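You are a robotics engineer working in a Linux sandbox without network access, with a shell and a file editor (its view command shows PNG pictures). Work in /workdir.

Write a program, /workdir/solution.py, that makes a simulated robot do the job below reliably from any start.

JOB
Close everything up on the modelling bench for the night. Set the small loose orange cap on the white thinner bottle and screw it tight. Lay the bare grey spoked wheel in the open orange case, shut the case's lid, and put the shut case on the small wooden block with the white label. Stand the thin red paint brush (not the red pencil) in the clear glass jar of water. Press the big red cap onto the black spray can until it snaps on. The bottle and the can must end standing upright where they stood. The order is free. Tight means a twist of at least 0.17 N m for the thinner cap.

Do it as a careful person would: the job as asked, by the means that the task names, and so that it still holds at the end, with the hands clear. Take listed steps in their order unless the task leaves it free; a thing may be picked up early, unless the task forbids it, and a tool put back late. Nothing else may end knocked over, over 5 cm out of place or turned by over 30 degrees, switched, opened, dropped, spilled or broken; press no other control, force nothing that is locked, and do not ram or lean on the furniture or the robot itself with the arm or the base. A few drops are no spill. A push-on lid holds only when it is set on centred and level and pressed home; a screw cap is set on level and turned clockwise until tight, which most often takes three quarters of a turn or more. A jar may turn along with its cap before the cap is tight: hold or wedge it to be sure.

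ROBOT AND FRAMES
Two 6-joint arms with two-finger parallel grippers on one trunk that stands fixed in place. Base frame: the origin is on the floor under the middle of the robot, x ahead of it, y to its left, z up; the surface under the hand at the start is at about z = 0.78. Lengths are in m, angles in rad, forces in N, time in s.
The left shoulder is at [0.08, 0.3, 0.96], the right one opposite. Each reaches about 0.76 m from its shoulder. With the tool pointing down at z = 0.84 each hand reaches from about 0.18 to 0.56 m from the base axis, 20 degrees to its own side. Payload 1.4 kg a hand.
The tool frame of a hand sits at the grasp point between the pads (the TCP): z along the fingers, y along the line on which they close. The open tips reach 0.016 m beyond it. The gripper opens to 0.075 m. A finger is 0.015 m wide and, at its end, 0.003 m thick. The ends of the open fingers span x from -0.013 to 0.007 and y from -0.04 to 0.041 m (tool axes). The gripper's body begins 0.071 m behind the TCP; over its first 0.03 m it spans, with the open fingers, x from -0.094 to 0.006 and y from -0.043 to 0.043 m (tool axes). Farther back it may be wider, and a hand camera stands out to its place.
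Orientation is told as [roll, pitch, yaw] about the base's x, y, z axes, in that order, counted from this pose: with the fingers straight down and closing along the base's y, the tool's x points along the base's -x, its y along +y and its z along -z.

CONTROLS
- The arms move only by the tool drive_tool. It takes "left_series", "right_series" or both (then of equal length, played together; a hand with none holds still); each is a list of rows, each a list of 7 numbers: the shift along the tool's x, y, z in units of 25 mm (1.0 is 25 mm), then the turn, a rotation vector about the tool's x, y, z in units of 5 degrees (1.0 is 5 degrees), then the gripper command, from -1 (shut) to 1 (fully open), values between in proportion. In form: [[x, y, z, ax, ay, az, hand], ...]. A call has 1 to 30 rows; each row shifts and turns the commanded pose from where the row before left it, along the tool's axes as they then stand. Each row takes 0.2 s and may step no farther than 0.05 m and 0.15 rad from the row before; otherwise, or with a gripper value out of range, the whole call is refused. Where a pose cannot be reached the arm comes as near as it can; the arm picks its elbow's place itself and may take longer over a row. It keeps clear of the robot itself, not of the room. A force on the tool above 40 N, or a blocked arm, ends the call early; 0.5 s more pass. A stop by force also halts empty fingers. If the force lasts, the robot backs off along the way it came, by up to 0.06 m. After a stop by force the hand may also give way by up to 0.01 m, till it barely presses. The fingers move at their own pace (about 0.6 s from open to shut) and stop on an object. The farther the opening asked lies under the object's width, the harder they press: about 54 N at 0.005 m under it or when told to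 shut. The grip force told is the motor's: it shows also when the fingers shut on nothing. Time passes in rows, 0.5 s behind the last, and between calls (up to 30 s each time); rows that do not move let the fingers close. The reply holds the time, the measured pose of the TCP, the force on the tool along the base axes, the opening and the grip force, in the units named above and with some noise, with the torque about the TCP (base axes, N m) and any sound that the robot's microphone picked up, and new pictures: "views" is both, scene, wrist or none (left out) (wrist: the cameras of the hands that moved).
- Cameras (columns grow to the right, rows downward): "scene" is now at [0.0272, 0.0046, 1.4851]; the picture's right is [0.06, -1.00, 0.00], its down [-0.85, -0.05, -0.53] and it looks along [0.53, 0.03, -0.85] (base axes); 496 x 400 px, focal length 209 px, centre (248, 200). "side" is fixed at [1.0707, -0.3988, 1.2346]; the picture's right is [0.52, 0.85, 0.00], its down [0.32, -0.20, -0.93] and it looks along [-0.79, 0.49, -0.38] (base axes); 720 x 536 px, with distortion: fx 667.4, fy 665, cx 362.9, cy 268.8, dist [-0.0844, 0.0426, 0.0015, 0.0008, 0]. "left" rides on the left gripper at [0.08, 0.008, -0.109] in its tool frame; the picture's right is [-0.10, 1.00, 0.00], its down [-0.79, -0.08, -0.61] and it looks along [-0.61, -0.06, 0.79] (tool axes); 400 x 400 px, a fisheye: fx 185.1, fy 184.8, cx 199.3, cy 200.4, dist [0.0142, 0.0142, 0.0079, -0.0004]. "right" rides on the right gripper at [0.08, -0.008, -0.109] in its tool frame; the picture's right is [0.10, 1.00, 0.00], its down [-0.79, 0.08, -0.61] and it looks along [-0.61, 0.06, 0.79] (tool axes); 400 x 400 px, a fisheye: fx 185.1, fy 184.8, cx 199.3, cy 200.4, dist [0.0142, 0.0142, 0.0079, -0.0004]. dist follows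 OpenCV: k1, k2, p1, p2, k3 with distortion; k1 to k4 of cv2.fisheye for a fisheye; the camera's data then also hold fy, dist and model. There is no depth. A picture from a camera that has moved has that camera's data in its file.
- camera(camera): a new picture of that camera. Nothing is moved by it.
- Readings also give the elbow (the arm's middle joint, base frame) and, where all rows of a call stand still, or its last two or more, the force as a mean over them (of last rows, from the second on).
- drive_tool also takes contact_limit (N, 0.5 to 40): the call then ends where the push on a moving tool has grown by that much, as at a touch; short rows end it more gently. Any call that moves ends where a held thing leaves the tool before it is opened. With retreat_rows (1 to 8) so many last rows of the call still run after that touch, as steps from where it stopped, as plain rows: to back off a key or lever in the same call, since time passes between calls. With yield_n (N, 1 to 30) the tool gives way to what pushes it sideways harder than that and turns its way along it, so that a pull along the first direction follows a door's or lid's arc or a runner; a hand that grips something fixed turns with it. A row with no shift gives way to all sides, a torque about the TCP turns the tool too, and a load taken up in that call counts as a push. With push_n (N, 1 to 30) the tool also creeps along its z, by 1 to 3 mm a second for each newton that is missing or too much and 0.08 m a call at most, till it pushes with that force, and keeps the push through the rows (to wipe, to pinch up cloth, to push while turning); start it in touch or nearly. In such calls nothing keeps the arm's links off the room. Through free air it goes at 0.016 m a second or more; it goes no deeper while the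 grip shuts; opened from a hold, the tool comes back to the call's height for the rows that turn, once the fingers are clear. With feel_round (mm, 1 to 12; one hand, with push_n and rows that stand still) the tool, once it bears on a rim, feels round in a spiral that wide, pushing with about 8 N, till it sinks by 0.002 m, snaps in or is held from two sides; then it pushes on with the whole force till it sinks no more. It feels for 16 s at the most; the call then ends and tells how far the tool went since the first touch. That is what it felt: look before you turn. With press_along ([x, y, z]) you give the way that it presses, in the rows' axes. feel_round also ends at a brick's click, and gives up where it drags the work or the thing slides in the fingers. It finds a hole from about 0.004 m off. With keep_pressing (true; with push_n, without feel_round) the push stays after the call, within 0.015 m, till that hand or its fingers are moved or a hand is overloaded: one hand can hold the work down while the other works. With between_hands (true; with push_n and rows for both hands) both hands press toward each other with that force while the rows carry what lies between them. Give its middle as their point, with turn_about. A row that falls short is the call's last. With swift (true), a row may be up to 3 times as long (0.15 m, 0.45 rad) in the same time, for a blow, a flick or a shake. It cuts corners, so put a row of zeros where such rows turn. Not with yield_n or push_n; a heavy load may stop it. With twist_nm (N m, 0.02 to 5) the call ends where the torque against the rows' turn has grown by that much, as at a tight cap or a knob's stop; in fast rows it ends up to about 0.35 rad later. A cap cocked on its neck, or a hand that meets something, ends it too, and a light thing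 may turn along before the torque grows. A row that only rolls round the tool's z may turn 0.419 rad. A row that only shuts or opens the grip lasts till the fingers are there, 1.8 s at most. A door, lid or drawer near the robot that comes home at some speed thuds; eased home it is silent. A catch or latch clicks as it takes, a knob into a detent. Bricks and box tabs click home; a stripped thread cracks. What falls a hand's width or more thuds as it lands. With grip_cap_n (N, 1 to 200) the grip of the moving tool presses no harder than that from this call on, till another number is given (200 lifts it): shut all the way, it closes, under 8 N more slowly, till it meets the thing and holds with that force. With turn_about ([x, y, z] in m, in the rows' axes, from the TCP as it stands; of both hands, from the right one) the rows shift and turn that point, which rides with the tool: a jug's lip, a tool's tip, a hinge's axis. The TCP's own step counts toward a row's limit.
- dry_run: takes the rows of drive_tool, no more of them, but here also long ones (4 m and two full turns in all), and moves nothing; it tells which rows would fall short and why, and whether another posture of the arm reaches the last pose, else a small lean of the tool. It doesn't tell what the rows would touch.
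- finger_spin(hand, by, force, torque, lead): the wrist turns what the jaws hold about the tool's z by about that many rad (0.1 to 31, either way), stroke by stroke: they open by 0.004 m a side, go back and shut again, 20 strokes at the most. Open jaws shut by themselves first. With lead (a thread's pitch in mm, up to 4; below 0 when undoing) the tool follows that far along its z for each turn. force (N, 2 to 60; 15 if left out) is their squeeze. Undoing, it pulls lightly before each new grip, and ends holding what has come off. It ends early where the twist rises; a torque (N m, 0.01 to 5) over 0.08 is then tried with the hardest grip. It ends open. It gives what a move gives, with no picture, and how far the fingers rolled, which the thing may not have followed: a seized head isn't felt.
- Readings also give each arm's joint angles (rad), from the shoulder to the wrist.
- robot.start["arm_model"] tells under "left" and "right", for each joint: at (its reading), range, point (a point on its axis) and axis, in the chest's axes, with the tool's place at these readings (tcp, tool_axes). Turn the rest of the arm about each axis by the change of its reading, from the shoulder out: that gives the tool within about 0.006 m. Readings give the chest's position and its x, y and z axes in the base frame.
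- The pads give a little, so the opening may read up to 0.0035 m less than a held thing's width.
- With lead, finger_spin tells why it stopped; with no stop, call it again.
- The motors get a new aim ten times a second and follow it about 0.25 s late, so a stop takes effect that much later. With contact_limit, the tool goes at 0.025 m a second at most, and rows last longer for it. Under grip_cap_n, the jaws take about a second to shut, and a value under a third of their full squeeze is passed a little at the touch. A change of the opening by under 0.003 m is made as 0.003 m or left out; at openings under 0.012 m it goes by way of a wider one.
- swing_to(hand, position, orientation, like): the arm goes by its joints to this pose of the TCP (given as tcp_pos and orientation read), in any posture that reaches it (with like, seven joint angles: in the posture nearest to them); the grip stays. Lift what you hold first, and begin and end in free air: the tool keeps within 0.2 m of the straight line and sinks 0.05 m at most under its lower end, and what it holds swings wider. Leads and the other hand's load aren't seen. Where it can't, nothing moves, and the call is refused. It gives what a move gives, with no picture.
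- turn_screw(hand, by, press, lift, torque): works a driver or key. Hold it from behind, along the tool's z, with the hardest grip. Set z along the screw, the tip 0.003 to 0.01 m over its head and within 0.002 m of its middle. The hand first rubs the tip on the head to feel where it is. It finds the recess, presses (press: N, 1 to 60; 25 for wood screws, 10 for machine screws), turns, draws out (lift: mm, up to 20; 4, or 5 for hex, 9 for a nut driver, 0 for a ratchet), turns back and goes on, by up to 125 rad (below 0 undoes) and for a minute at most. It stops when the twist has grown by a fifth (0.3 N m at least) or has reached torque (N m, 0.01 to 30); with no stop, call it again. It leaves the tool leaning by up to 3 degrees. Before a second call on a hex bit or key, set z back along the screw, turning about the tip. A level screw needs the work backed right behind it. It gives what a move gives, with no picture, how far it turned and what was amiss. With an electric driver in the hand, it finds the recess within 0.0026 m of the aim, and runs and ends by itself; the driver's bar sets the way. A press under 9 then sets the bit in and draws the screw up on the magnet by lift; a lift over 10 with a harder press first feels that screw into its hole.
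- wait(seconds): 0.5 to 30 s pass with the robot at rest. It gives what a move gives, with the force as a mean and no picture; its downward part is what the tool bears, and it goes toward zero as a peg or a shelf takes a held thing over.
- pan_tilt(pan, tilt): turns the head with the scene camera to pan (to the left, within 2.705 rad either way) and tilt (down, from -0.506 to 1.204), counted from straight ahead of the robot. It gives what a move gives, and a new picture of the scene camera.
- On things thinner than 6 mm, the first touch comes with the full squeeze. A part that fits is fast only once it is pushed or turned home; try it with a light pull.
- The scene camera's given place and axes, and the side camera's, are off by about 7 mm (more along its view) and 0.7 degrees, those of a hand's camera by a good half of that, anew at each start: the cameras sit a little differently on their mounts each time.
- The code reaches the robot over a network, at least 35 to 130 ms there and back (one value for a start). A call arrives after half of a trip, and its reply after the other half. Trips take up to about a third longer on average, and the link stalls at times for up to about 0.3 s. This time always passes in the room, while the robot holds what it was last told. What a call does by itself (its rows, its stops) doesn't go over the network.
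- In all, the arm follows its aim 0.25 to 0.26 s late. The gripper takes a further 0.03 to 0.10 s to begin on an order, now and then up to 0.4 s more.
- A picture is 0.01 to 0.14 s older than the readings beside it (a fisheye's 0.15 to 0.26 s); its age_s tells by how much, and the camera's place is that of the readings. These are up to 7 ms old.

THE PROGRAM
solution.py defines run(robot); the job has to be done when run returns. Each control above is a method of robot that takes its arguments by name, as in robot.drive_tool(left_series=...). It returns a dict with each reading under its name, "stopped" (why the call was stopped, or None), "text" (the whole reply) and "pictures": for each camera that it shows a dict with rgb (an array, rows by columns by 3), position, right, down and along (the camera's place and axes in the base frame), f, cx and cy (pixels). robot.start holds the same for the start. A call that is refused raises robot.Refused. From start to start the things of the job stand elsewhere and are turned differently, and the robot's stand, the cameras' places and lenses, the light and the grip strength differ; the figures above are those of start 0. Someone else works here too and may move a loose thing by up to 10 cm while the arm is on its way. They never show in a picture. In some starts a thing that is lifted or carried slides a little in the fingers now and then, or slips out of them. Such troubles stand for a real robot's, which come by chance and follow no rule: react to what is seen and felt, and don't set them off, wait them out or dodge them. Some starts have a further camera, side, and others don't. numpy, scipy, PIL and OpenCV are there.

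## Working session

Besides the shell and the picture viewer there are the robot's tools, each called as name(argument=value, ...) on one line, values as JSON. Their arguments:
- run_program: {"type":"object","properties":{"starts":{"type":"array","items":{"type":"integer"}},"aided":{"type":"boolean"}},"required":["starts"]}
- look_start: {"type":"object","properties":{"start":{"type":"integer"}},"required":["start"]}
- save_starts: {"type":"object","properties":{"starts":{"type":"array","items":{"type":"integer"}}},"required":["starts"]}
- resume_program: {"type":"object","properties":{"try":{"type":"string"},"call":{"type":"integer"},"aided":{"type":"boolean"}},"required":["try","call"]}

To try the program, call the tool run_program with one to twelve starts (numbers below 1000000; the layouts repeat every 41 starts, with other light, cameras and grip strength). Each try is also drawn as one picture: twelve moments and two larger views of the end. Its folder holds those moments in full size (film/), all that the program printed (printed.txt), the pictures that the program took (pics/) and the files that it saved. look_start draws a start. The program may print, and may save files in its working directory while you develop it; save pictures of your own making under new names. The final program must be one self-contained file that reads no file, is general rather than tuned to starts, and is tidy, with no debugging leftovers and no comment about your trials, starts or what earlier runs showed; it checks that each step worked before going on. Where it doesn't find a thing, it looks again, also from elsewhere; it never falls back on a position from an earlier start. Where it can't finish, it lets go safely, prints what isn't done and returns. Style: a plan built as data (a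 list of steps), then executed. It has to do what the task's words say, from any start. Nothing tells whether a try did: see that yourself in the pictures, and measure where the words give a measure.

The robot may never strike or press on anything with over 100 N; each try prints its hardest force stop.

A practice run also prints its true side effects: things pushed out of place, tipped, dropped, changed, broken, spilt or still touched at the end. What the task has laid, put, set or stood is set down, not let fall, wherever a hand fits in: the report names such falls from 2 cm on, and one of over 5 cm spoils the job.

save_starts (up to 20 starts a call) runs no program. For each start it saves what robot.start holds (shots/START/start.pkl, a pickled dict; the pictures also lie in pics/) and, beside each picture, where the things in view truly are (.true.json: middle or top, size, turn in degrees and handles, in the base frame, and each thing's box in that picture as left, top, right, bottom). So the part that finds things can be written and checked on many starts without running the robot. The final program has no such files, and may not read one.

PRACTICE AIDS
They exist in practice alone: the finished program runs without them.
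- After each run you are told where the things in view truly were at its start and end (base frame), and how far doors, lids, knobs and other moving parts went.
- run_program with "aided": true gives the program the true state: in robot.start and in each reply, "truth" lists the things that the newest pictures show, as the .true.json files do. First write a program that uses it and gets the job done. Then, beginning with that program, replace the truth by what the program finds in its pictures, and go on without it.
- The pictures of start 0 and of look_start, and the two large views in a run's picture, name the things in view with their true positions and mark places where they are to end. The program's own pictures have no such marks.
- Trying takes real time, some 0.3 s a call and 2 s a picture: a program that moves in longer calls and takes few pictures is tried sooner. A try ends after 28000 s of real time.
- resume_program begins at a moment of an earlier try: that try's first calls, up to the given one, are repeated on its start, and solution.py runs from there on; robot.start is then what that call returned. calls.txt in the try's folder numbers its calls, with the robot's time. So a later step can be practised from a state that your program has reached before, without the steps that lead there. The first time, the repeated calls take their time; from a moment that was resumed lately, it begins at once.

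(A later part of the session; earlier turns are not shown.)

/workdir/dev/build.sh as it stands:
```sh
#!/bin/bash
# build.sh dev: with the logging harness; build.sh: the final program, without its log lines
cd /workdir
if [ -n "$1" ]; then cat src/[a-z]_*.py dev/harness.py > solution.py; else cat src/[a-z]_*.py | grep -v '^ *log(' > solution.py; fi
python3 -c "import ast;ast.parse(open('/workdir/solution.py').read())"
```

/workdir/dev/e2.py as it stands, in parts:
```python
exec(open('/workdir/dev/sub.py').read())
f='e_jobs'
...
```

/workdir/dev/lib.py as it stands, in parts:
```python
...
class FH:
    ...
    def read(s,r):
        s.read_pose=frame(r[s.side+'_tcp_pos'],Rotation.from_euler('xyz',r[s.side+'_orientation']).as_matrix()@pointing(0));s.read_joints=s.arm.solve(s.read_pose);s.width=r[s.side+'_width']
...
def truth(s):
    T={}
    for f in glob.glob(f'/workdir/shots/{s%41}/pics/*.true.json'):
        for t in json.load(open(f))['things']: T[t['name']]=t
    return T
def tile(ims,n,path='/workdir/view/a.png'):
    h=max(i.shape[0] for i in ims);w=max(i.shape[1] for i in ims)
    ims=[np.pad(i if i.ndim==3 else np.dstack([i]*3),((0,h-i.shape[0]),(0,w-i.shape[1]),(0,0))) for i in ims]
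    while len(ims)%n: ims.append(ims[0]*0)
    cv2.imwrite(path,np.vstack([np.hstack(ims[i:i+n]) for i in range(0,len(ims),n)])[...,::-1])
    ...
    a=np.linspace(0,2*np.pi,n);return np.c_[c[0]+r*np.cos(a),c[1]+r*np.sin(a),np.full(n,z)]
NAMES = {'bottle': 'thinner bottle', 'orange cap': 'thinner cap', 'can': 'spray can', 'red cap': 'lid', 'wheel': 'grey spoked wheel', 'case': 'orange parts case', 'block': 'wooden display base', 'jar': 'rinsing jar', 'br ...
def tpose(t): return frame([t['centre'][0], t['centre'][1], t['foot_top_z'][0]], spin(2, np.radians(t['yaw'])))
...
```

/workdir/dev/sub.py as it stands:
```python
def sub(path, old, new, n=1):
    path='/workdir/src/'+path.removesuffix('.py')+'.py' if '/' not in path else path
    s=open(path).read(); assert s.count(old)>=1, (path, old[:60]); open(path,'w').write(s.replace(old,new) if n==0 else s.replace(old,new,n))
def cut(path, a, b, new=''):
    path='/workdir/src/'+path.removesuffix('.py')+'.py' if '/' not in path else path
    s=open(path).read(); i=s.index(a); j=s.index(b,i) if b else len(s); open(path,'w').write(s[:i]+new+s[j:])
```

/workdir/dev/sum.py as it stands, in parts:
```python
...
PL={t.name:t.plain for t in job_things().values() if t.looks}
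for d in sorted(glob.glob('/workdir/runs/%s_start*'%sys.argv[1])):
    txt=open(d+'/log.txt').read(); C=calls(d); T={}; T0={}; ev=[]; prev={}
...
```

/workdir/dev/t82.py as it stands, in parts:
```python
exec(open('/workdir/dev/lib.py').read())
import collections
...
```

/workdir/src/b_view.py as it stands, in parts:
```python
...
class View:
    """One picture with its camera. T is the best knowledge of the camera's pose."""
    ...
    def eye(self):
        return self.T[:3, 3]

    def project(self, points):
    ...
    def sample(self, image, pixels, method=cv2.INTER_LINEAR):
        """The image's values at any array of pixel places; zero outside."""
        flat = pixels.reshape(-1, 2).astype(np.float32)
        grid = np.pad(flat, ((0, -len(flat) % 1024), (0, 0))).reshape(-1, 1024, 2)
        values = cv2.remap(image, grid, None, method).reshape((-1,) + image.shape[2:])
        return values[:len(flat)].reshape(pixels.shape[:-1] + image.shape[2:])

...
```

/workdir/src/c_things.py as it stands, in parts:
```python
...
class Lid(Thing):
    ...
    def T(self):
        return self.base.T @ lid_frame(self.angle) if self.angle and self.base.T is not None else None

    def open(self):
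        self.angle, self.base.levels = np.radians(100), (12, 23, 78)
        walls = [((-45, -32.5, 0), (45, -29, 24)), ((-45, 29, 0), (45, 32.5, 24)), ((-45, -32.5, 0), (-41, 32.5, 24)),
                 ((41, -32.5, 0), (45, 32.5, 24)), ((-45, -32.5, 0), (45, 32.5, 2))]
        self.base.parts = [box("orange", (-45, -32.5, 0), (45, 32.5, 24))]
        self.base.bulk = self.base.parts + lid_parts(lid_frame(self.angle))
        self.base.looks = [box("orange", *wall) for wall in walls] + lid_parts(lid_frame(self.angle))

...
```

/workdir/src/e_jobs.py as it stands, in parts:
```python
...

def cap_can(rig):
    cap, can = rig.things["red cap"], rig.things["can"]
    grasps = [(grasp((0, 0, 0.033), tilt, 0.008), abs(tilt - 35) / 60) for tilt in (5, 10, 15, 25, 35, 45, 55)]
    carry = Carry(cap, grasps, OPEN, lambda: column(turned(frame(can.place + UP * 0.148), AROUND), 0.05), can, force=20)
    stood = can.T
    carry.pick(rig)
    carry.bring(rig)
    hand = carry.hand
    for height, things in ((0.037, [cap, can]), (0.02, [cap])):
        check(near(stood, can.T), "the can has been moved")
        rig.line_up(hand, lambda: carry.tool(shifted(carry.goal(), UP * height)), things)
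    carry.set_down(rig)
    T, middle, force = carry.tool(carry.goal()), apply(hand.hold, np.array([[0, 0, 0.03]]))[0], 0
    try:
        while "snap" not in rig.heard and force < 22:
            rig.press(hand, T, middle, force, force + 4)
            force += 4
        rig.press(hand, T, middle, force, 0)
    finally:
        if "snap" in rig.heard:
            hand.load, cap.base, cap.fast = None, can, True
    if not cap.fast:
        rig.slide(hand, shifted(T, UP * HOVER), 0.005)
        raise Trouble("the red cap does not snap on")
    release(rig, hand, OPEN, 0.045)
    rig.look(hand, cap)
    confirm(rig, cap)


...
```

View /workdir/view/a.png

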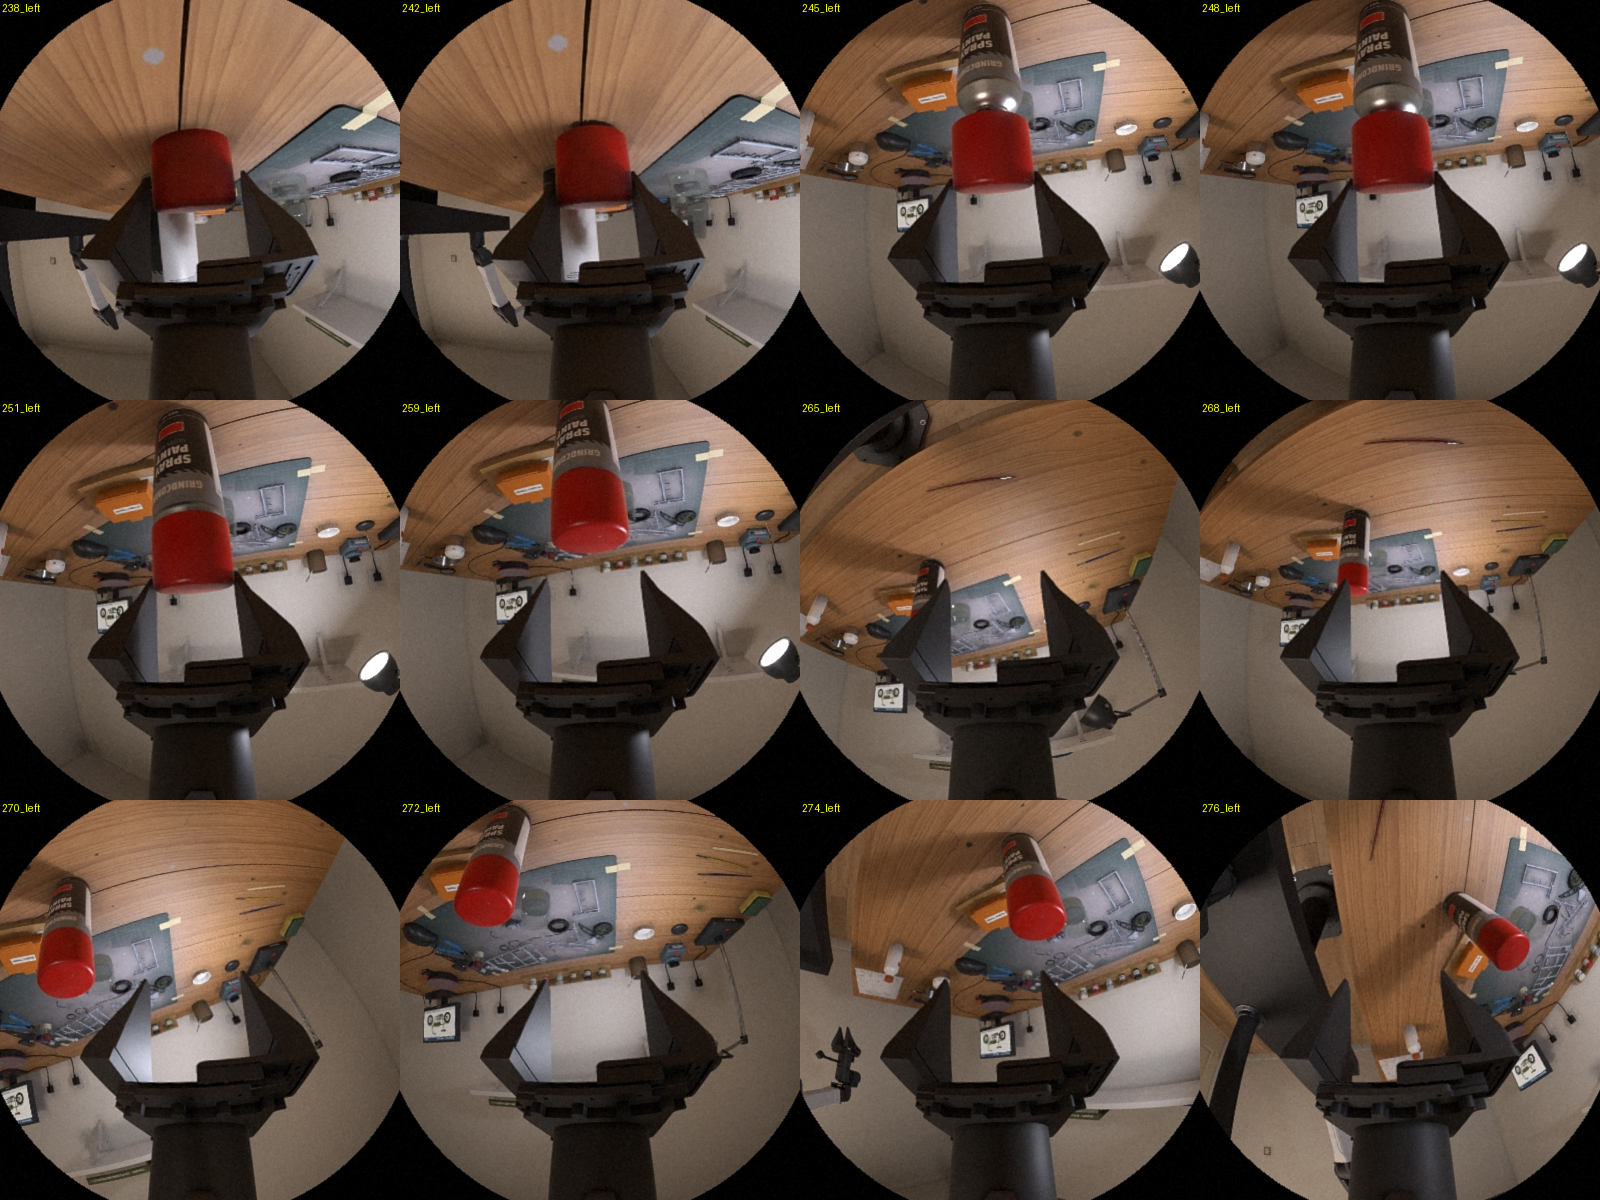

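```bash
cd /workdir && cat > dev/caps.py <<'E'
# last close wrist picture of the can and of the bottle in each try of a run
exec(open('/workdir/dev/lib.py').read())
import json
from PIL import Image
ims=[]
for d in sorted(glob.glob('/workdir/runs/%s_start*'%sys.argv[1])):
    s=int(d.split('start')[-1]); T=truth(s%41); row=[]
    for name,z,r in (('spray can',0.94,0.055),('thinner bottle',0.885,0.035)):
        p=np.r_[T[name]['centre'][:2],z]; best=None
        for f in sorted(glob.glob(d+'/pics/*_[lr]*.json'),key=lambda f:int(f.split('/')[-1].split('_')[0])):
            j=json.load(open(f)); j['rgb']=np.zeros((400,400,3),np.uint8); v=View(j); dist=np.linalg.norm(p-v.eye); u=v.project(p)
            if dist<0.23 and 90<u[0]<310 and 20<u[1]<200 and v.eye[2]>0.86: best=f,u,dist
        f,u,dist=best; h=r*185/dist
        im=np.array(Image.open(f[:-4]+'png').convert('RGB').crop((int(u[0]-h),int(u[1]-h),int(u[0]+h),int(u[1]+h))).resize((190,190),Image.BICUBIC).rotate(180))
        cv2.putText(im,'%d #%s'%(s,f.split('/')[-1].split('_')[0]),(2,12),0,0.4,(255,255,0)); ims.append(im)
tile(ims,6)
E
python dev/caps.py 035
```

```text
Traceback (most recent call last):
  File "/workdir/dev/caps.py", line 9, in <module>
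    p=np.r_[T[name]['centre'][:2],z]; best=None
            ~^^^^^^
KeyError: 'spray can'
```

View /workdir/view/a.png

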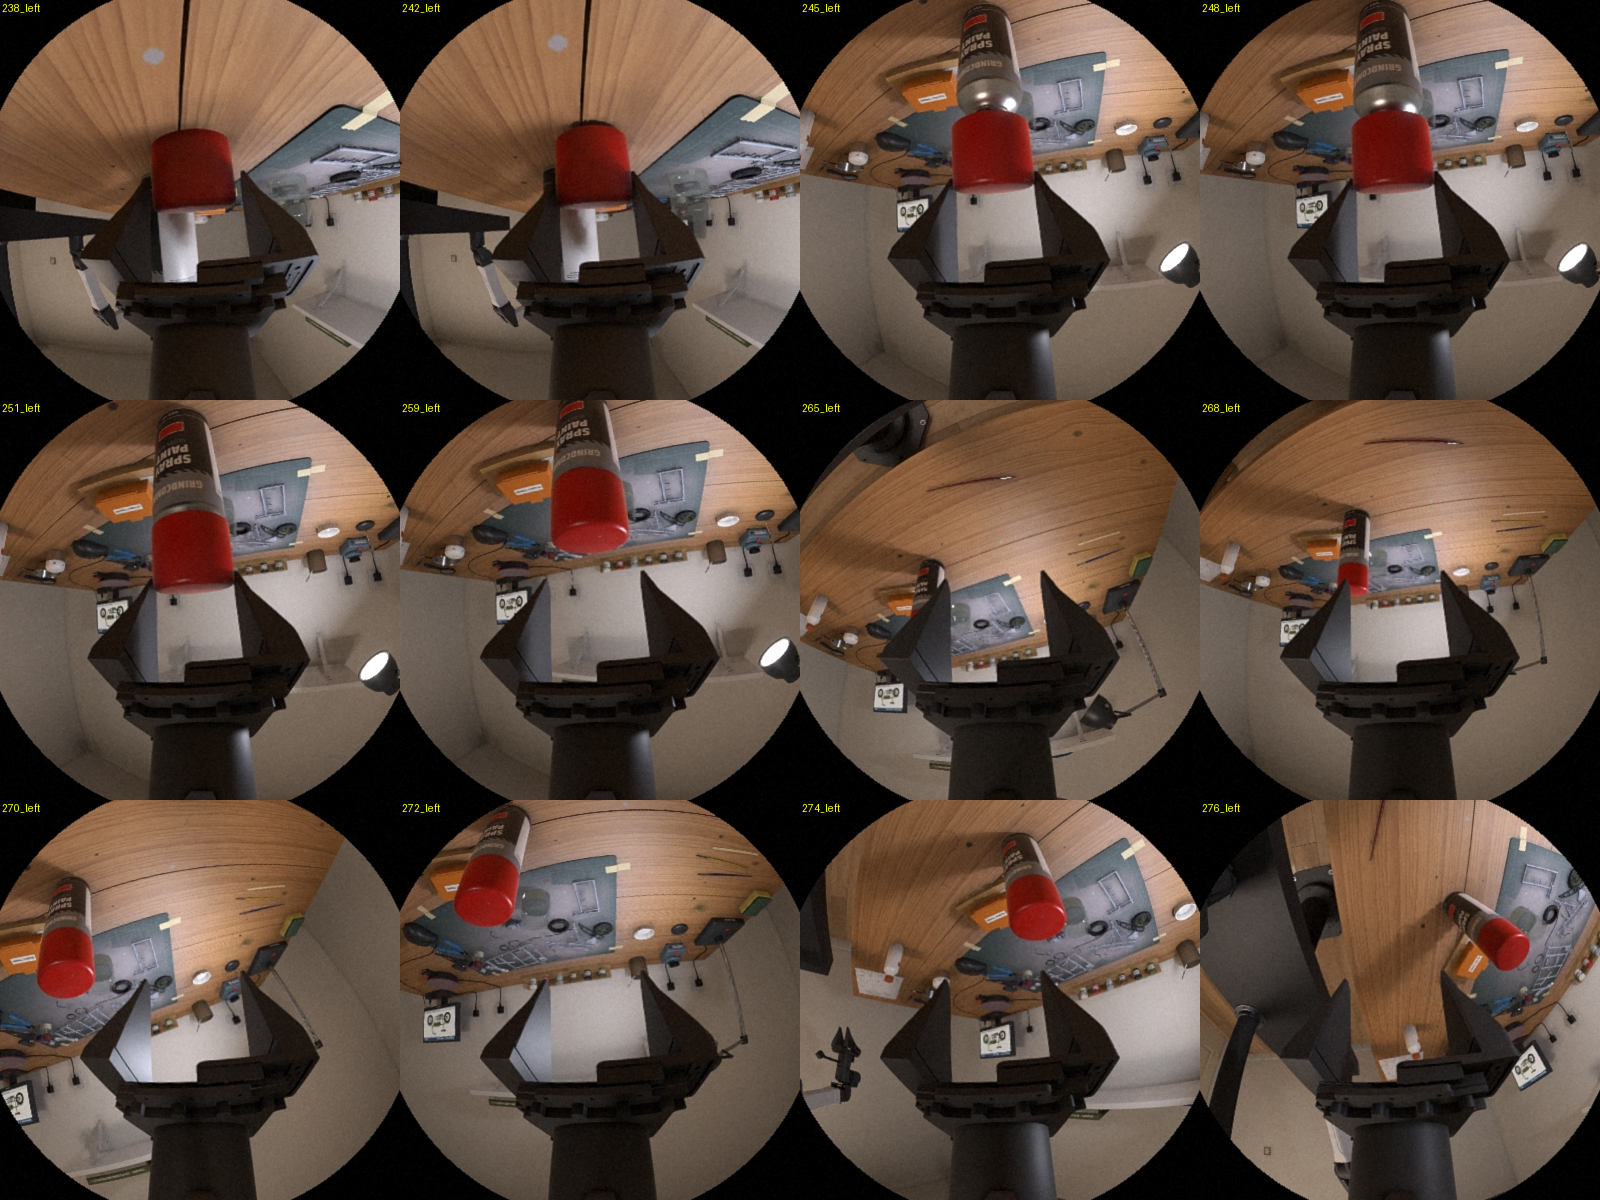

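```bash
cd /workdir && sed -i "s|T=truth(s%41); row=\[\]|T=truth(s%41) if s%41!=40 else {'spray can':{'centre':[.427,.098]},'thinner bottle':{'centre':[.443,-.207]}}|" dev/caps.py && python dev/caps.py 035 && echo ok
```

```text
ok
```

View /workdir/view/a.png

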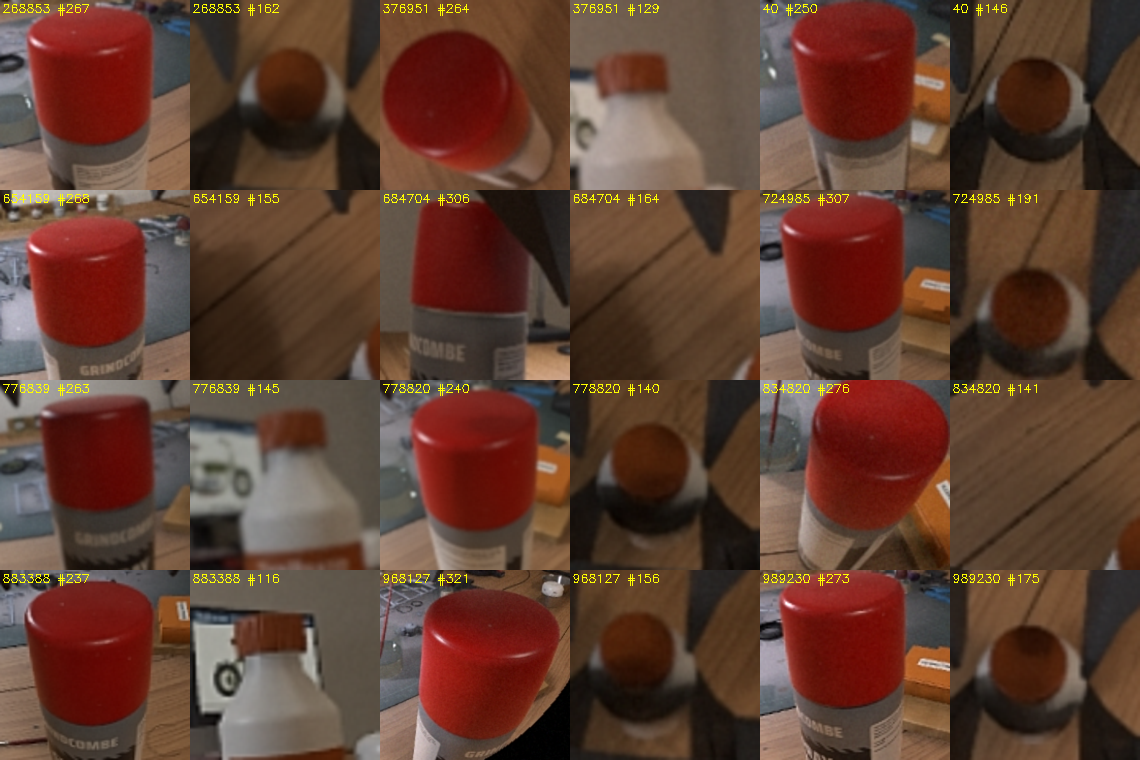

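```bash
cd /workdir && sed -i "s|if dist<0.23 and 90<u\[0\]<310 and 20<u\[1\]<200 and v.eye\[2\]>0.86|if dist<0.23 and 90<u[0]<310 and 20<u[1]<(200 if z>.9 else 275) and v.eye[2]>(0.86 if z>.9 else 0.8) and (z>.9 or 'left' in f)|" dev/caps.py && python dev/caps.py 035 && cat > dev/e3.py <<'E'
exec(open('/workdir/dev/sub.py').read())
f='e_jobs'
sub(f,'''def cap_can(rig):
    cap, can = rig.things["red cap"], rig.things["can"]
''','''def cap_can(rig):
    """The cap is on once it has been heard to snap and is seen on its seat."""
    cap = rig.things["red cap"]
    if not (cap.base and "snap" in rig.heard):
        press_on(rig, cap, rig.things["can"])
    cap.fast = True


def press_on(rig, cap, can):
''')
sub(f,'''    stood = can.T
''','''    stood, rig.heard = can.T, ""
''')
sub(f,'''            hand.load, cap.base, cap.fast = None, can, True
    if not cap.fast:''','''            hand.load, cap.base = None, can
    if hand.load:''')
E
python dev/e3.py && sed -n '/^def cap_can/,/^# ---.* the brush/p' src/e_jobs.py && dev/build.sh dev
```

```text
def cap_can(rig):
    """The cap is on once it has been heard to snap and is seen on its seat."""
    cap = rig.things["red cap"]
    if not (cap.base and "snap" in rig.heard):
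        press_on(rig, cap, rig.things["can"])
    cap.fast = True


def press_on(rig, cap, can):
    grasps = [(grasp((0, 0, 0.033), tilt, 0.008), abs(tilt - 35) / 60) for tilt in (5, 10, 15, 25, 35, 45, 55)]
    carry = Carry(cap, grasps, OPEN, lambda: column(turned(frame(can.place + UP * 0.148), AROUND), 0.05), can, force=20)
    stood, rig.heard = can.T, ""
    carry.pick(rig)
    carry.bring(rig)
    hand = carry.hand
    for height, things in ((0.037, [cap, can]), (0.02, [cap])):
        check(near(stood, can.T), "the can has been moved")
        rig.line_up(hand, lambda: carry.tool(shifted(carry.goal(), UP * height)), things)
    carry.set_down(rig)
    T, middle, force = carry.tool(carry.goal()), apply(hand.hold, np.array([[0, 0, 0.03]]))[0], 0
    try:
        while "snap" not in rig.heard and force < 22:
            rig.press(hand, T, middle, force, force + 4)
            force += 4
        rig.press(hand, T, middle, force, 0)
    finally:
        if "snap" in rig.heard:
            hand.load, cap.base = None, can
    if hand.load:
        rig.slide(hand, shifted(T, UP * HOVER), 0.005)
        raise Trouble("the red cap does not snap on")
    release(rig, hand, OPEN, 0.045)
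    rig.look(hand, cap)
    confirm(rig, cap)


# ---------------------------------------------------------------- the brush
```

View /workdir/view/a.png

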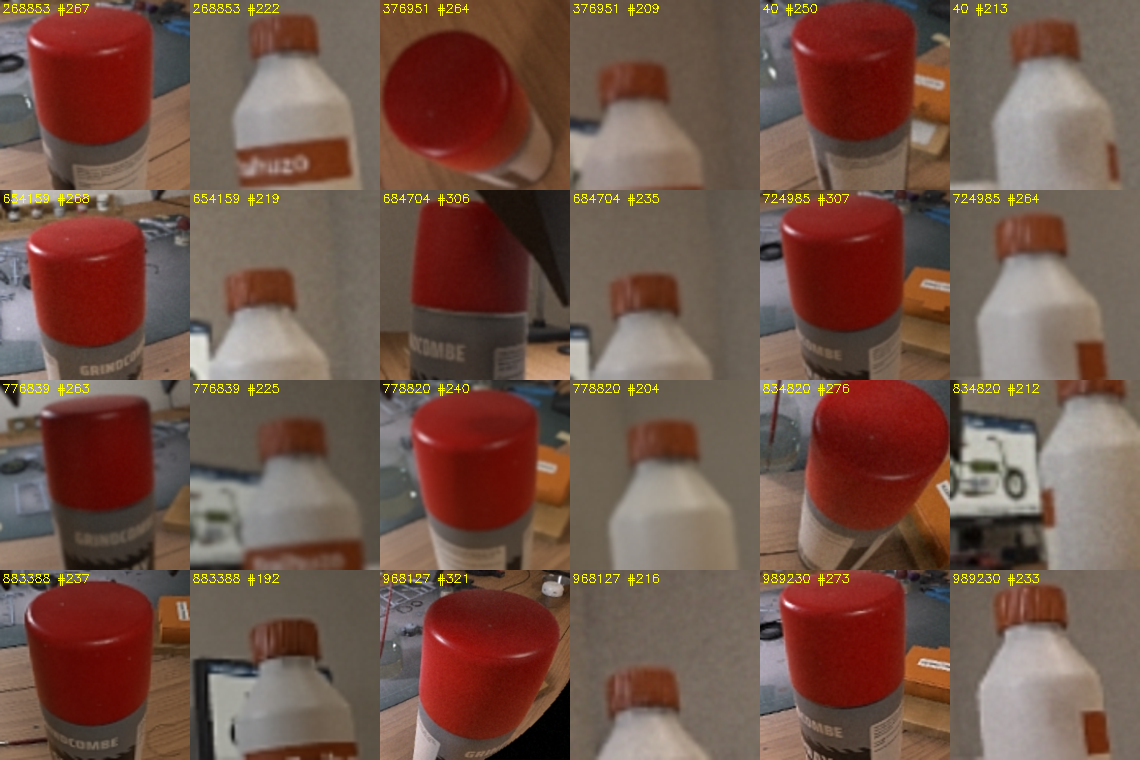

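run_program(starts=[968127,376951], aided=true)

```text
start 968127: the program ran to its end; ended at 487 s after 260 calls; force stops 0; side effects: none; picture: runs/036_start968127/film.png
truly, at the start (base frame, m): thinner bottle middle [0.378, -0.257, 0.838], turned 50.0 degrees; grey spoked wheel middle [0.326, -0.169, 0.787], turned -99.0 degrees; parts case top [0.279, -0.029, 0.782], turned 74.0 degrees; parts case lid middle [0.239, -0.017, 0.839], turned to 100.0 degrees (shut 0.0, open 115.0); orange parts case middle [0.279, -0.029, 0.792], turned 74.0 degrees; wooden display base middle [0.528, 0.035, 0.79], turned 161.0 degrees; red paint brush middle [0.321, 0.348, 0.783], turned 76.0 degrees; rinsing jar middle [0.661, 0.151, 0.822], turned 87.0 degrees; spray can middle [0.475, 0.17, 0.869], turned -90.0 degrees; lid middle [0.5, 0.26, 0.806], turned -90.0 degrees; thinner cap middle [0.46, -0.22, 0.787], turned -90.0 degrees; timer dial middle [0.575, -0.335, 0.828], turned to 0.0 degrees (shut 0.0, open 355.0); kitchen timer middle [0.575, -0.335, 0.797], turned -90.0 degrees; narrow sprue middle [0.698, 0.257, 0.787], turned -90.0 degrees; instruction sheet middle [0.36, -0.62, 0.78], its own corners [[0.267, -0.775, 0.78], [0.474, -0.76, 0.78], [0.453, -0.465, 0.78], [0.246, -0.48, 0.781]], 100% lying open; steel parts dish middle [0.595, -0.455, 0.801], turned -90.0 degrees
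truly, at the end (base frame, m): thinner bottle middle [0.378, -0.257, 0.838], turned 45.0 degrees; grey spoked wheel middle [0.53, 0.036, 0.808], turned 173.0 degrees; parts case top [0.53, 0.037, 0.801], turned 72.0 degrees; parts case lid middle [0.53, 0.037, 0.824], turned to -0.0 degrees (shut 0.0, open 115.0); orange parts case middle [0.529, 0.037, 0.811], turned 72.0 degrees; wooden display base middle [0.528, 0.035, 0.79], turned 161.0 degrees; red paint brush middle [0.674, 0.135, 0.857], turned 128.0 degrees; rinsing jar middle [0.661, 0.151, 0.822], turned 87.0 degrees; spray can middle [0.475, 0.17, 0.869], turned -90.0 degrees; instruction sheet middle [0.36, -0.62, 0.78], its own corners [[0.267, -0.775, 0.78], [0.474, -0.76, 0.78], [0.453, -0.465, 0.78], [0.246, -0.48, 0.781]], 100% lying open; thinner cap middle [0.378, -0.257, 0.892], turned 25.0 degrees; tweezer leg middle [0.537, -0.659, 0.784], turned to -0.0 degrees (shut 0.0, open 6.0); wooden stirrer middle [0.557, 0.605, 0.781], turned -88.0 degrees; pencil middle [0.6, -0.575, 0.784], turned -2.0 degrees; yellow paint brush middle [0.592, 0.591, 0.782], turned -96.0 degrees; steel parts dish middle [0.595, -0.455, 0.801], turned -90.0 degrees
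truly, parts that move: parts case lid turns from 0 (shut) to 115 (open) degrees: 100 at the start, -0 to 100 on the way, -0 at the end; timer dial turns from 0 (shut) to 355 (open) degrees: 0 at the start, 0 to 0 on the way, 0 at the end; right mouse button turns from 0 (shut) to 2 (open) degrees: -0 at the start, -0 to -0 on the way, -0 at the end; left mouse button turns from 0 (shut) to 2 (open) degrees: -0 at the start, -0 to -0 on the way, -0 at the end; tweezer leg turns from 0 (shut) to 6 (open) degrees: -0 at the start, -0 to -0 on the way, -0 at the end; scroll wheel turns from 0 (shut) to 360 (open) degrees: 0 at the start, 0 to 0 on the way, 0 at the end; lamp head turns from -25 (shut) to 45 (open) degrees: 0 at the start, 0 to 0 on the way, 0 at the end

start 376951: the program ran to its end; ended at 539 s after 295 calls; force stops 0; side effects: none; picture: runs/036_start376951/film.png
truly, at the start (base frame, m): thinner bottle middle [0.48, -0.155, 0.838], turned -159.0 degrees; grey spoked wheel middle [0.328, -0.118, 0.787], turned -32.0 degrees; parts case top [0.392, 0.0, 0.782], turned 14.0 degrees; parts case lid middle [0.382, 0.04, 0.839], turned to 100.0 degrees (shut 0.0, open 115.0); orange parts case middle [0.392, 0.0, 0.792], turned 14.0 degrees; wooden display base middle [0.531, -0.012, 0.789], turned 180.0 degrees; red paint brush middle [0.402, 0.374, 0.783], turned 125.0 degrees; rinsing jar middle [0.709, 0.154, 0.822], turned -11.0 degrees; spray can middle [0.358, 0.164, 0.869], turned -10.0 degrees; lid middle [0.5, 0.26, 0.806], turned -90.0 degrees; thinner cap middle [0.46, -0.22, 0.787], turned -90.0 degrees; timer dial middle [0.575, -0.335, 0.828], turned to 0.0 degrees (shut 0.0, open 355.0); kitchen timer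 middle [0.575, -0.335, 0.797], turned -90.0 degrees; black computer mouse middle [0.63, -0.219, 0.801], turned -87.0 degrees; steel parts dish middle [0.595, -0.455, 0.801], turned -90.0 degrees; right mouse button middle [0.656, -0.235, 0.81], turned to -0.0 degrees (shut 0.0, open 2.0)
truly, at the end (base frame, m): thinner bottle middle [0.485, -0.158, 0.838], turned -157.0 degrees; grey spoked wheel middle [0.533, -0.011, 0.805], turned -168.0 degrees; parts case top [0.532, -0.012, 0.798], turned 0.0 degrees; parts case lid middle [0.532, -0.014, 0.822], turned to -0.0 degrees (shut 0.0, open 115.0); orange parts case middle [0.532, -0.012, 0.808], turned 0.0 degrees; wooden display base middle [0.531, -0.012, 0.789], turned 180.0 degrees; red paint brush middle [0.73, 0.15, 0.856], turned 174.0 degrees; rinsing jar middle [0.709, 0.154, 0.822], turned -11.0 degrees; spray can middle [0.358, 0.164, 0.869], turned -10.0 degrees; instruction sheet middle [0.36, -0.62, 0.78], its own corners [[0.267, -0.775, 0.78], [0.474, -0.76, 0.78], [0.453, -0.465, 0.78], [0.246, -0.48, 0.781]], 100% lying open; tweezer leg middle [0.537, -0.659, 0.784], turned to -0.0 degrees (shut 0.0, open 6.0); steel tweezers middle [0.543, -0.667, 0.784], turned -90.0 degrees; wooden stirrer middle [0.557, 0.605, 0.781], turned -88.0 degrees; yellow paint brush middle [0.592, 0.591, 0.782], turned -96.0 degrees; pencil middle [0.6, -0.575, 0.784], turned -2.0 degrees; steel parts dish middle [0.595, -0.455, 0.801], turned -90.0 degrees
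truly, parts that move: parts case lid turns from 0 (shut) to 115 (open) degrees: 100 at the start, -0 to 100.1 on the way, -0 at the end; timer dial turns from 0 (shut) to 355 (open) degrees: 0 at the start, 0 to 0 on the way, 0 at the end; right mouse button turns from 0 (shut) to 2 (open) degrees: -0 at the start, -0 to -0 on the way, -0 at the end; left mouse button turns from 0 (shut) to 2 (open) degrees: -0 at the start, -0 to -0 on the way, -0 at the end; tweezer leg turns from 0 (shut) to 6 (open) degrees: -0 at the start, -0 to -0 on the way, -0 at the end; scroll wheel turns from 0 (shut) to 360 (open) degrees: 0 at the start, 0 to 0 on the way, 0 at the end; lamp head turns from -25 (shut) to 45 (open) degrees: 0 at the start, 0 to 0 on the way, 0 at the end
```

```bash
cd /workdir; python dev/sum.py 036; grep -A60 "press the red cap" runs/036_start968127/log.txt | grep "=\|snap" | cut -c1-110 | head -16; for f in runs/03[2346]_*/log.txt; do grep -B4 "stand the brush" $f | grep -o "red cap e\[[^]]*\]" | head -1 | sed 's/.*e\[//;s/\]//' | awk '{printf "%s ", $3}'; done; echo; grep -A12 "stand the brush" runs/036_start376951/log.txt | grep "=" | cut -c1-110
```

```text
036_start376951 cap z892 red z953 bottle 6 can 0 blk 0 jar 0 tw [0.29, 0.44] 2 gap [-3.2] lid ['0.10'] brush ['0.81'] Fmax 14#251 {} stock
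036_start968127 cap z892 red z953 bottle 0 can 0 blk 0 jar 0 tw [0.32, 0.37, 0.36, 0.46] 6 gap [-2.7] lid ['0.08'] brush ['0.77'] Fmax 14#227 {} stock
===== press the red cap onto the can
      =  red cap e[-1 -1 -2] tilt0/0 sup 0.96/269 
      =  red cap e[-1 -1 -2] tilt0/0 sup 0.94/275 
      =  red cap e[-1  0 -2] tilt0/0 sup 0.95/273 
      =  red cap e[-1  0 -2] tilt0/0 sup 0.95/275 
      =  red cap e[-2  0 -3] tilt0/0 sup 0.86/216 
      = held red cap e[ 0 -2 -5] tilt4/0 sup 0.84/195 0.85/196 
      = held red cap e[ 1 -3 -3] tilt4/4 sup 0.96/193 0.96/193 
      =  can e[-2 -1 -1] tilt0/0 sup 0.48/458 
      = held red cap e[ 0 -3 -3] tilt0/0 sup 0.95/205 0.95/205 
      =  can e[-2 -1 -1] tilt0/0 sup 0.47/479 
      = held red cap e[-1 -2 -3] tilt0/0 sup 0.91/207 0.91/207 
  #227 t424  l n4 p[468 179 951] F[ 0 -1 15] w64.2 g23  snap 
-1 0 -2 0 0 -1 -1 0 -3 -1 -2 -1 -1 -2 -1 -1 -1 -2 -2 0 -2 -2 -2 -2 0 0 0 -1 0 -2 0 0 -1 -1 -2 -1 -1 -3 
===== stand the brush in the jar
      =  brush e[-1  0 -1] yaw-0 tilt0/0 sup 0.76/340 
      =  brush e[-3  4 -1] yaw-0 tilt0/0 sup 0.77/408 
```

```bash
cd /workdir && python - <<'E'
import json,glob
for r in ('035','036'):
    out=[]
    for f in sorted(glob.glob(f'runs/{r}_start968127/pics/*_left.json'),key=lambda f:int(f.split('/')[-1].split('_')[0])):
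        j=json.load(open(f)); p=j['position']
        if abs(p[0]-.35)<.03 and abs(p[1]-.228)<.03 and .98<p[2]<1.06: out.append((f.split('/')[-1][:3],p,j['along'][2]))
    print(r,*out,sep='\n  ')
E
sed -n '/#222 /,/#232 /p' runs/036_start968127/log.txt | cut -c1-90
```

```text
035
  ('245', [0.3441, 0.2294, 1.0365], -0.1858)
  ('248', [0.345, 0.2304, 1.0196], -0.1432)
  ('251', [0.3453, 0.2298, 1.0028], -0.1558)
  ('259', [0.3504, 0.2283, 1.0302], -0.1321)
036
  ('252', [0.3434, 0.2307, 1.0272], -0.1154)
  ('255', [0.3474, 0.2291, 1.0224], -0.1854)
  ('258', [0.3463, 0.229, 1.0044], -0.1813)
  ('268', [0.349, 0.2285, 1.0276], -0.1763)
  #222 t417  l n2 p[469 177 976] F[0 0 2] w64.2 g23   pic
      = held red cap e[-1 -2 -3] tilt0/0 sup 0.91/207 0.91/207 
  #223 t419  l n7 p[471 176 955] F[-1  1  2] w64.2 g23   
  #224 t420  l n4 p[470 176 955] F[0 0 3] w64.2 g23   
  #225 t422  l n4 p[470 177 954] F[3 0 8] w64.2 g22   
  #226 t423  l n4 p[469 178 953] F[ 1 -1 12] w64.2 g22   
  #227 t424  l n4 p[468 179 951] F[ 0 -1 15] w64.2 g23  snap 
  #228 t427  l n7 p[470 175 954] F[0 0 0] w64.2 g23   
  #229 t428  l n3 p[470 176 954] F[-1  0 -1] w75.0 g0   
  #230 t430  l n6 p[470 176 999] F[-4  2 -4] w75.0 g0   
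  #231 t431  l n2 p[ 471  176 1000] F[-1  0 -2] w75.0 g0   pic
      =  red cap e[-1 -1 -3] tilt0/0 sup 0.98/269 
  #232 t435  l n16 p[ 249  580 1021] F[0 2 1] w75.0 g0   
```

```bash
cd /workdir && dev/build.sh && python dev/lint.py; md5sum solution.py final_v1.py; wc -l solution.py; diff final_v1.py solution.py
```

```text
unused run
2017 lines
c831801bc5dd80efb8f7005aeb76723d  solution.py
0f7899ebeea2d894d9b161cdee1d5687  final_v1.py
2017 solution.py
1830c1830,1837
<     cap, can = rig.things["red cap"], rig.things["can"]
---
>     """The cap is on once it has been heard to snap and is seen on its seat."""
>     cap = rig.things["red cap"]
>     if not (cap.base and "snap" in rig.heard):
>         press_on(rig, cap, rig.things["can"])
>     cap.fast = True
> 
> 
> def press_on(rig, cap, can):
1833c1840
<     stood = can.T
---
>     stood, rig.heard = can.T, ""
1849,1850c1856,1857
<             hand.load, cap.base, cap.fast = None, can, True
<     if not cap.fast:
---
>             hand.load, cap.base = None, can
>     if hand.load:
```

```bash
cd /workdir && python -c "
import random
random.seed(20451225)
print(random.sample(range(100000,999999),12))"; ls runs | tail -5
```

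```text
[971538, 272569, 985836, 558128, 102627, 447163, 449272, 690270, 832758, 632067, 934845, 210479]
035_start883388
035_start968127
035_start989230
036_start376951
036_start968127
```

```bash
cd /workdir && sed -n 1815,2017p solution.py
```

```text
        return np.concatenate([np.concatenate([down, way]) for way in (across, down[[-1] * 4])], 1)

    askew = np.abs(np.sin(2 * AROUND)) + 0.2 * np.abs(np.cos(AROUND))
    carry = Carry(case, grasps, OPEN, ways, block, np.r_[askew, askew + 2.5], lift=0.052)
    carry.pick(rig)
    carry.bring(rig)
    carry.set_down(rig)
    release(rig, carry.hand, OPEN, HOVER)
    rig.look(carry.hand, case, block)
    confirm(rig, case)


# ---------------------------------------------------------------- the spray can

def cap_can(rig):
    """The cap is on once it has been heard to snap and is seen on its seat."""
    cap = rig.things["red cap"]
    if not (cap.base and "snap" in rig.heard):
        press_on(rig, cap, rig.things["can"])
    cap.fast = True


def press_on(rig, cap, can):
    grasps = [(grasp((0, 0, 0.033), tilt, 0.008), abs(tilt - 35) / 60) for tilt in (5, 10, 15, 25, 35, 45, 55)]
    carry = Carry(cap, grasps, OPEN, lambda: column(turned(frame(can.place + UP * 0.148), AROUND), 0.05), can, force=20)
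    stood, rig.heard = can.T, ""
    carry.pick(rig)
    carry.bring(rig)
    hand = carry.hand
    for height, things in ((0.037, [cap, can]), (0.02, [cap])):
        check(near(stood, can.T), "the can has been moved")
        rig.line_up(hand, lambda: carry.tool(shifted(carry.goal(), UP * height)), things)
    carry.set_down(rig)
    T, middle, force = carry.tool(carry.goal()), apply(hand.hold, np.array([[0, 0, 0.03]]))[0], 0
    try:
        while "snap" not in rig.heard and force < 22:
            rig.press(hand, T, middle, force, force + 4)
            force += 4
        rig.press(hand, T, middle, force, 0)
    finally:
        if "snap" in rig.heard:
            hand.load, cap.base = None, can
    if hand.load:
        rig.slide(hand, shifted(T, UP * HOVER), 0.005)
        raise Trouble("the red cap does not snap on")
    release(rig, hand, OPEN, 0.045)
    rig.look(hand, cap)
    confirm(rig, cap)


# ---------------------------------------------------------------- the brush

def standing(x, lean):
    """The brush in the jar's frame, with its bristles on the floor at x and its handle leaning toward +x."""
    return frame([x, 0, 0.006], spin(2, np.pi) @ spin(1, np.pi / 2 - lean)) @ frame([-0.085, 0, -0.0025])


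def stand_brush(rig):
    brush, jar = rig.things["brush"], rig.things["jar"]
    if brush.T is None:
        return see_brush_standing(rig)
    leans = np.radians([0, 10, 20, 28])
    stands = [standing(-0.04 * np.tan(lean), lean) for lean in leans]

    def ways():
        """The brush with its bristles on the jar's floor, leaning toward any heading, and drawn out from there."""
        poses = (turned(frame(jar.place), AROUND)[:, None] @ stands).reshape(-1, 4, 4)
        return np.array([poses @ frame([-out, 0, 0]) for out in (0, 0.05, 0.105)])

    grasps = [(grasp((x, 0, 0.004), tilt, 0.013, np.pi), abs(tilt) / 40 + 5 * abs(x + 0.045))
              for x in (-0.07, -0.05, -0.03) for tilt in (-28, -14, 0, 14, 28)]
    carry = Carry(brush, grasps, 0.03, ways, jar, np.tile(np.abs(leans - 0.33), len(AROUND)))
    middles = [(grasp((0, 0, 0.004), tilt, 0.013, yaw), tilt / 40) for tilt in (0, 14, 28) for yaw in (0, np.pi)]
    make_room(rig, carry, CRAMPED / 2, brush, middles, 0.004, lambda yaw: 2 * (1 + np.cos(yaw)))
    carry.pick(rig)
    hand = inspect(rig, jar.place + UP * 0.03, jar, hands=[carry.hand])
    carry.bring(rig)
    rig.line_up(hand, lambda: carry.tool(carry.goal(-1)), [brush], 0.004)
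    rig.slide(hand, carry.tool(carry.goal()), 0.008, rest=1)
    rig.grip(hand, 0.03)
    hand.load = None
    rig.grip(hand, OPEN)
    rig.slide(hand, shifted(hand.pose @ frame([0, 0, -0.05]), UP * 0.06))
    see_brush_standing(rig)


def see_brush_standing(rig):
    """The brush leans on the jar's rim, toward some heading."""
    brush, jar = rig.things["brush"], rig.things["jar"]
    view = rig.wrist_view(inspect(rig, jar.place + UP * 0.07, jar))
    poses = turned(frame(jar.place), AROUND) @ standing(-0.024, np.radians(29))
    freedom = np.diag([0.005, 0.005, 0.003, 0.06, 0.06, 0.1])
    fits = [Fit(brush.looks[:1], T, freedom, [view], rig.blockers(brush)) for T in poses]
    fit = max(fits, key=lambda fit: fit.worth)
    check(fit.support > 0.3, "the brush does not stand in the jar")
    brush.T, brush.base, brush.fast = fit.T, jar, True


# ---------------------------------------------------------------- the plan

def placed(name):
    return lambda things: things[name].base is not None


def fast(name):
    return lambda things: things[name].fast


def thinner_closed(things):
    return things["orange cap"].fast and things["bottle"].home is None


# What is to be done, by which action, the things that must be known for it,
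# what must be so before it, and what is so after it.
Step = collections.namedtuple("Step", "what action things needs done")

PLAN = [
    Step("set the orange cap on the bottle", set_thinner_cap, ("orange cap", "bottle"), None, placed("orange cap")),
    Step("lay the wheel in the case", lay_wheel, ("wheel", "case"), None, placed("wheel")),
    Step("shut the case", shut_case, ("case",), placed("wheel"), fast("wheel")),
    Step("put the case on the block", put_case, ("case", "block"), fast("wheel"), placed("case")),
    Step("screw the orange cap tight", screw_thinner_cap, ("bottle",), placed("orange cap"), thinner_closed),
    Step("press the red cap onto the can", cap_can, ("red cap", "can"), None, fast("red cap")),
    Step("stand the brush in the jar", stand_brush, ("jar",), None, fast("brush")),
]
ATTEMPTS = 5


def withdraw(rig, hand):
    """Move the hand a little off whatever it is at, upward or back along the fingers, wherever there is most room."""
    poses = [shifted(hand.pose @ frame([0, 0, -back]), UP * rise)
             for rise, back in ((0.05, 0), (0.04, 0.03), (0.02, 0.04), (0.02, 0))]
    goals = [q for q in hand.joints_for(np.array(poses)) if hand.arm.slack(q) > 0]
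    goals.append(hand.raised(hand.read_joints, 0.08))
    ways = np.linspace(hand.read_joints, goals, 5)[1:]
    room = np.minimum(rig.clearances(hand, ways, hand.width, hand.cargo, floor=BENCH - 0.03), 0.01).sum((0, 2))
    rig.drive({hand: hand.paced([goals[np.argmax(room - 0.001 * np.arange(len(goals)))]], 0.012)}, free=True)


def put_back(rig, hand):
    """Set the held thing down where it lay, or on a free spot near there. Failing that, go back the way it came."""
    thing = hand.load
    poses, costs = spots_around(rig, hand.source[:3, 3])
    carry = Carry(thing, [], hand.held_width + 0.015, lambda: column(np.concatenate([hand.source[None], poses]), 0.03),
                  costs=np.r_[0, costs + 0.5], width=hand.held_width)
    carry.hand = hand
    try:
        _, carry.way = carry.best_goal(rig, hand, inverse(hand.hold))
        if carry.way is None:
            raise NoWay("no place for the " + thing.name)
        rig.travel(hand, carry.tool(carry.goal(-1)))
    except NoWay:
        carry.way = 0
        rig.drive({hand: hand.paced([hand.read_joints, *hand.trail[::-1]])})
    carry.set_down(rig)
    release(rig, hand, carry.opening, 0.03)


def clear_hands(rig):
    """After trouble: put down what is held, let go, and take both hands out of the way."""
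    for _ in range(4):
        for hand in rig.hands[::-1]:
            with contextlib.suppress(Trouble, rig.robot.Refused):
                if hand.load or not hand.parked:
                    rig.stay(hand, 2)
                    if not hand.load:
                        rig.grip(hand, max(hand.opening, hand.width + 0.015))
                    withdraw(rig, hand)
                    if hand.load:
                        put_back(rig, hand)
                    rig.park(hand)


def run(robot):
    rig, attempts = Rig(robot), collections.Counter()
    try:
        rig.take_stock(rig.survey())
    except (Trouble, robot.Refused) as trouble:
        print("Nothing is done, as the bench cannot be looked over:", trouble)
        return
    rig.front = min([0.45] + [thing.place[0] for thing in rig.things.values() if thing.T is not None])
    while True:
        open_steps = [step for step in PLAN if not step.done(rig.things)]
        ready = [step for step in open_steps
                 if attempts[step] < ATTEMPTS and (not step.needs or step.needs(rig.things))]
        if not ready:
            break
        step = min(ready, key=lambda step: attempts[step] // 2)
        attempts[step] += 1
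        try:
            check(not any(hand.load for hand in rig.hands), "the hands are not free")
            for name in step.things:
                check(rig.things[name].T is not None, "the %s is not to be seen" % name)
            step.action(rig)
            for hand in rig.hands:
                rig.park(hand)
        except (Trouble, robot.Refused) as trouble:
            print("Trouble in the step to %s: %s" % (step.what, trouble))
            clear_hands(rig)
            with contextlib.suppress(Trouble, robot.Refused):
                rig.take_stock(rig.tour())
    for step in open_steps:
        print("Not done:", step.what)
```

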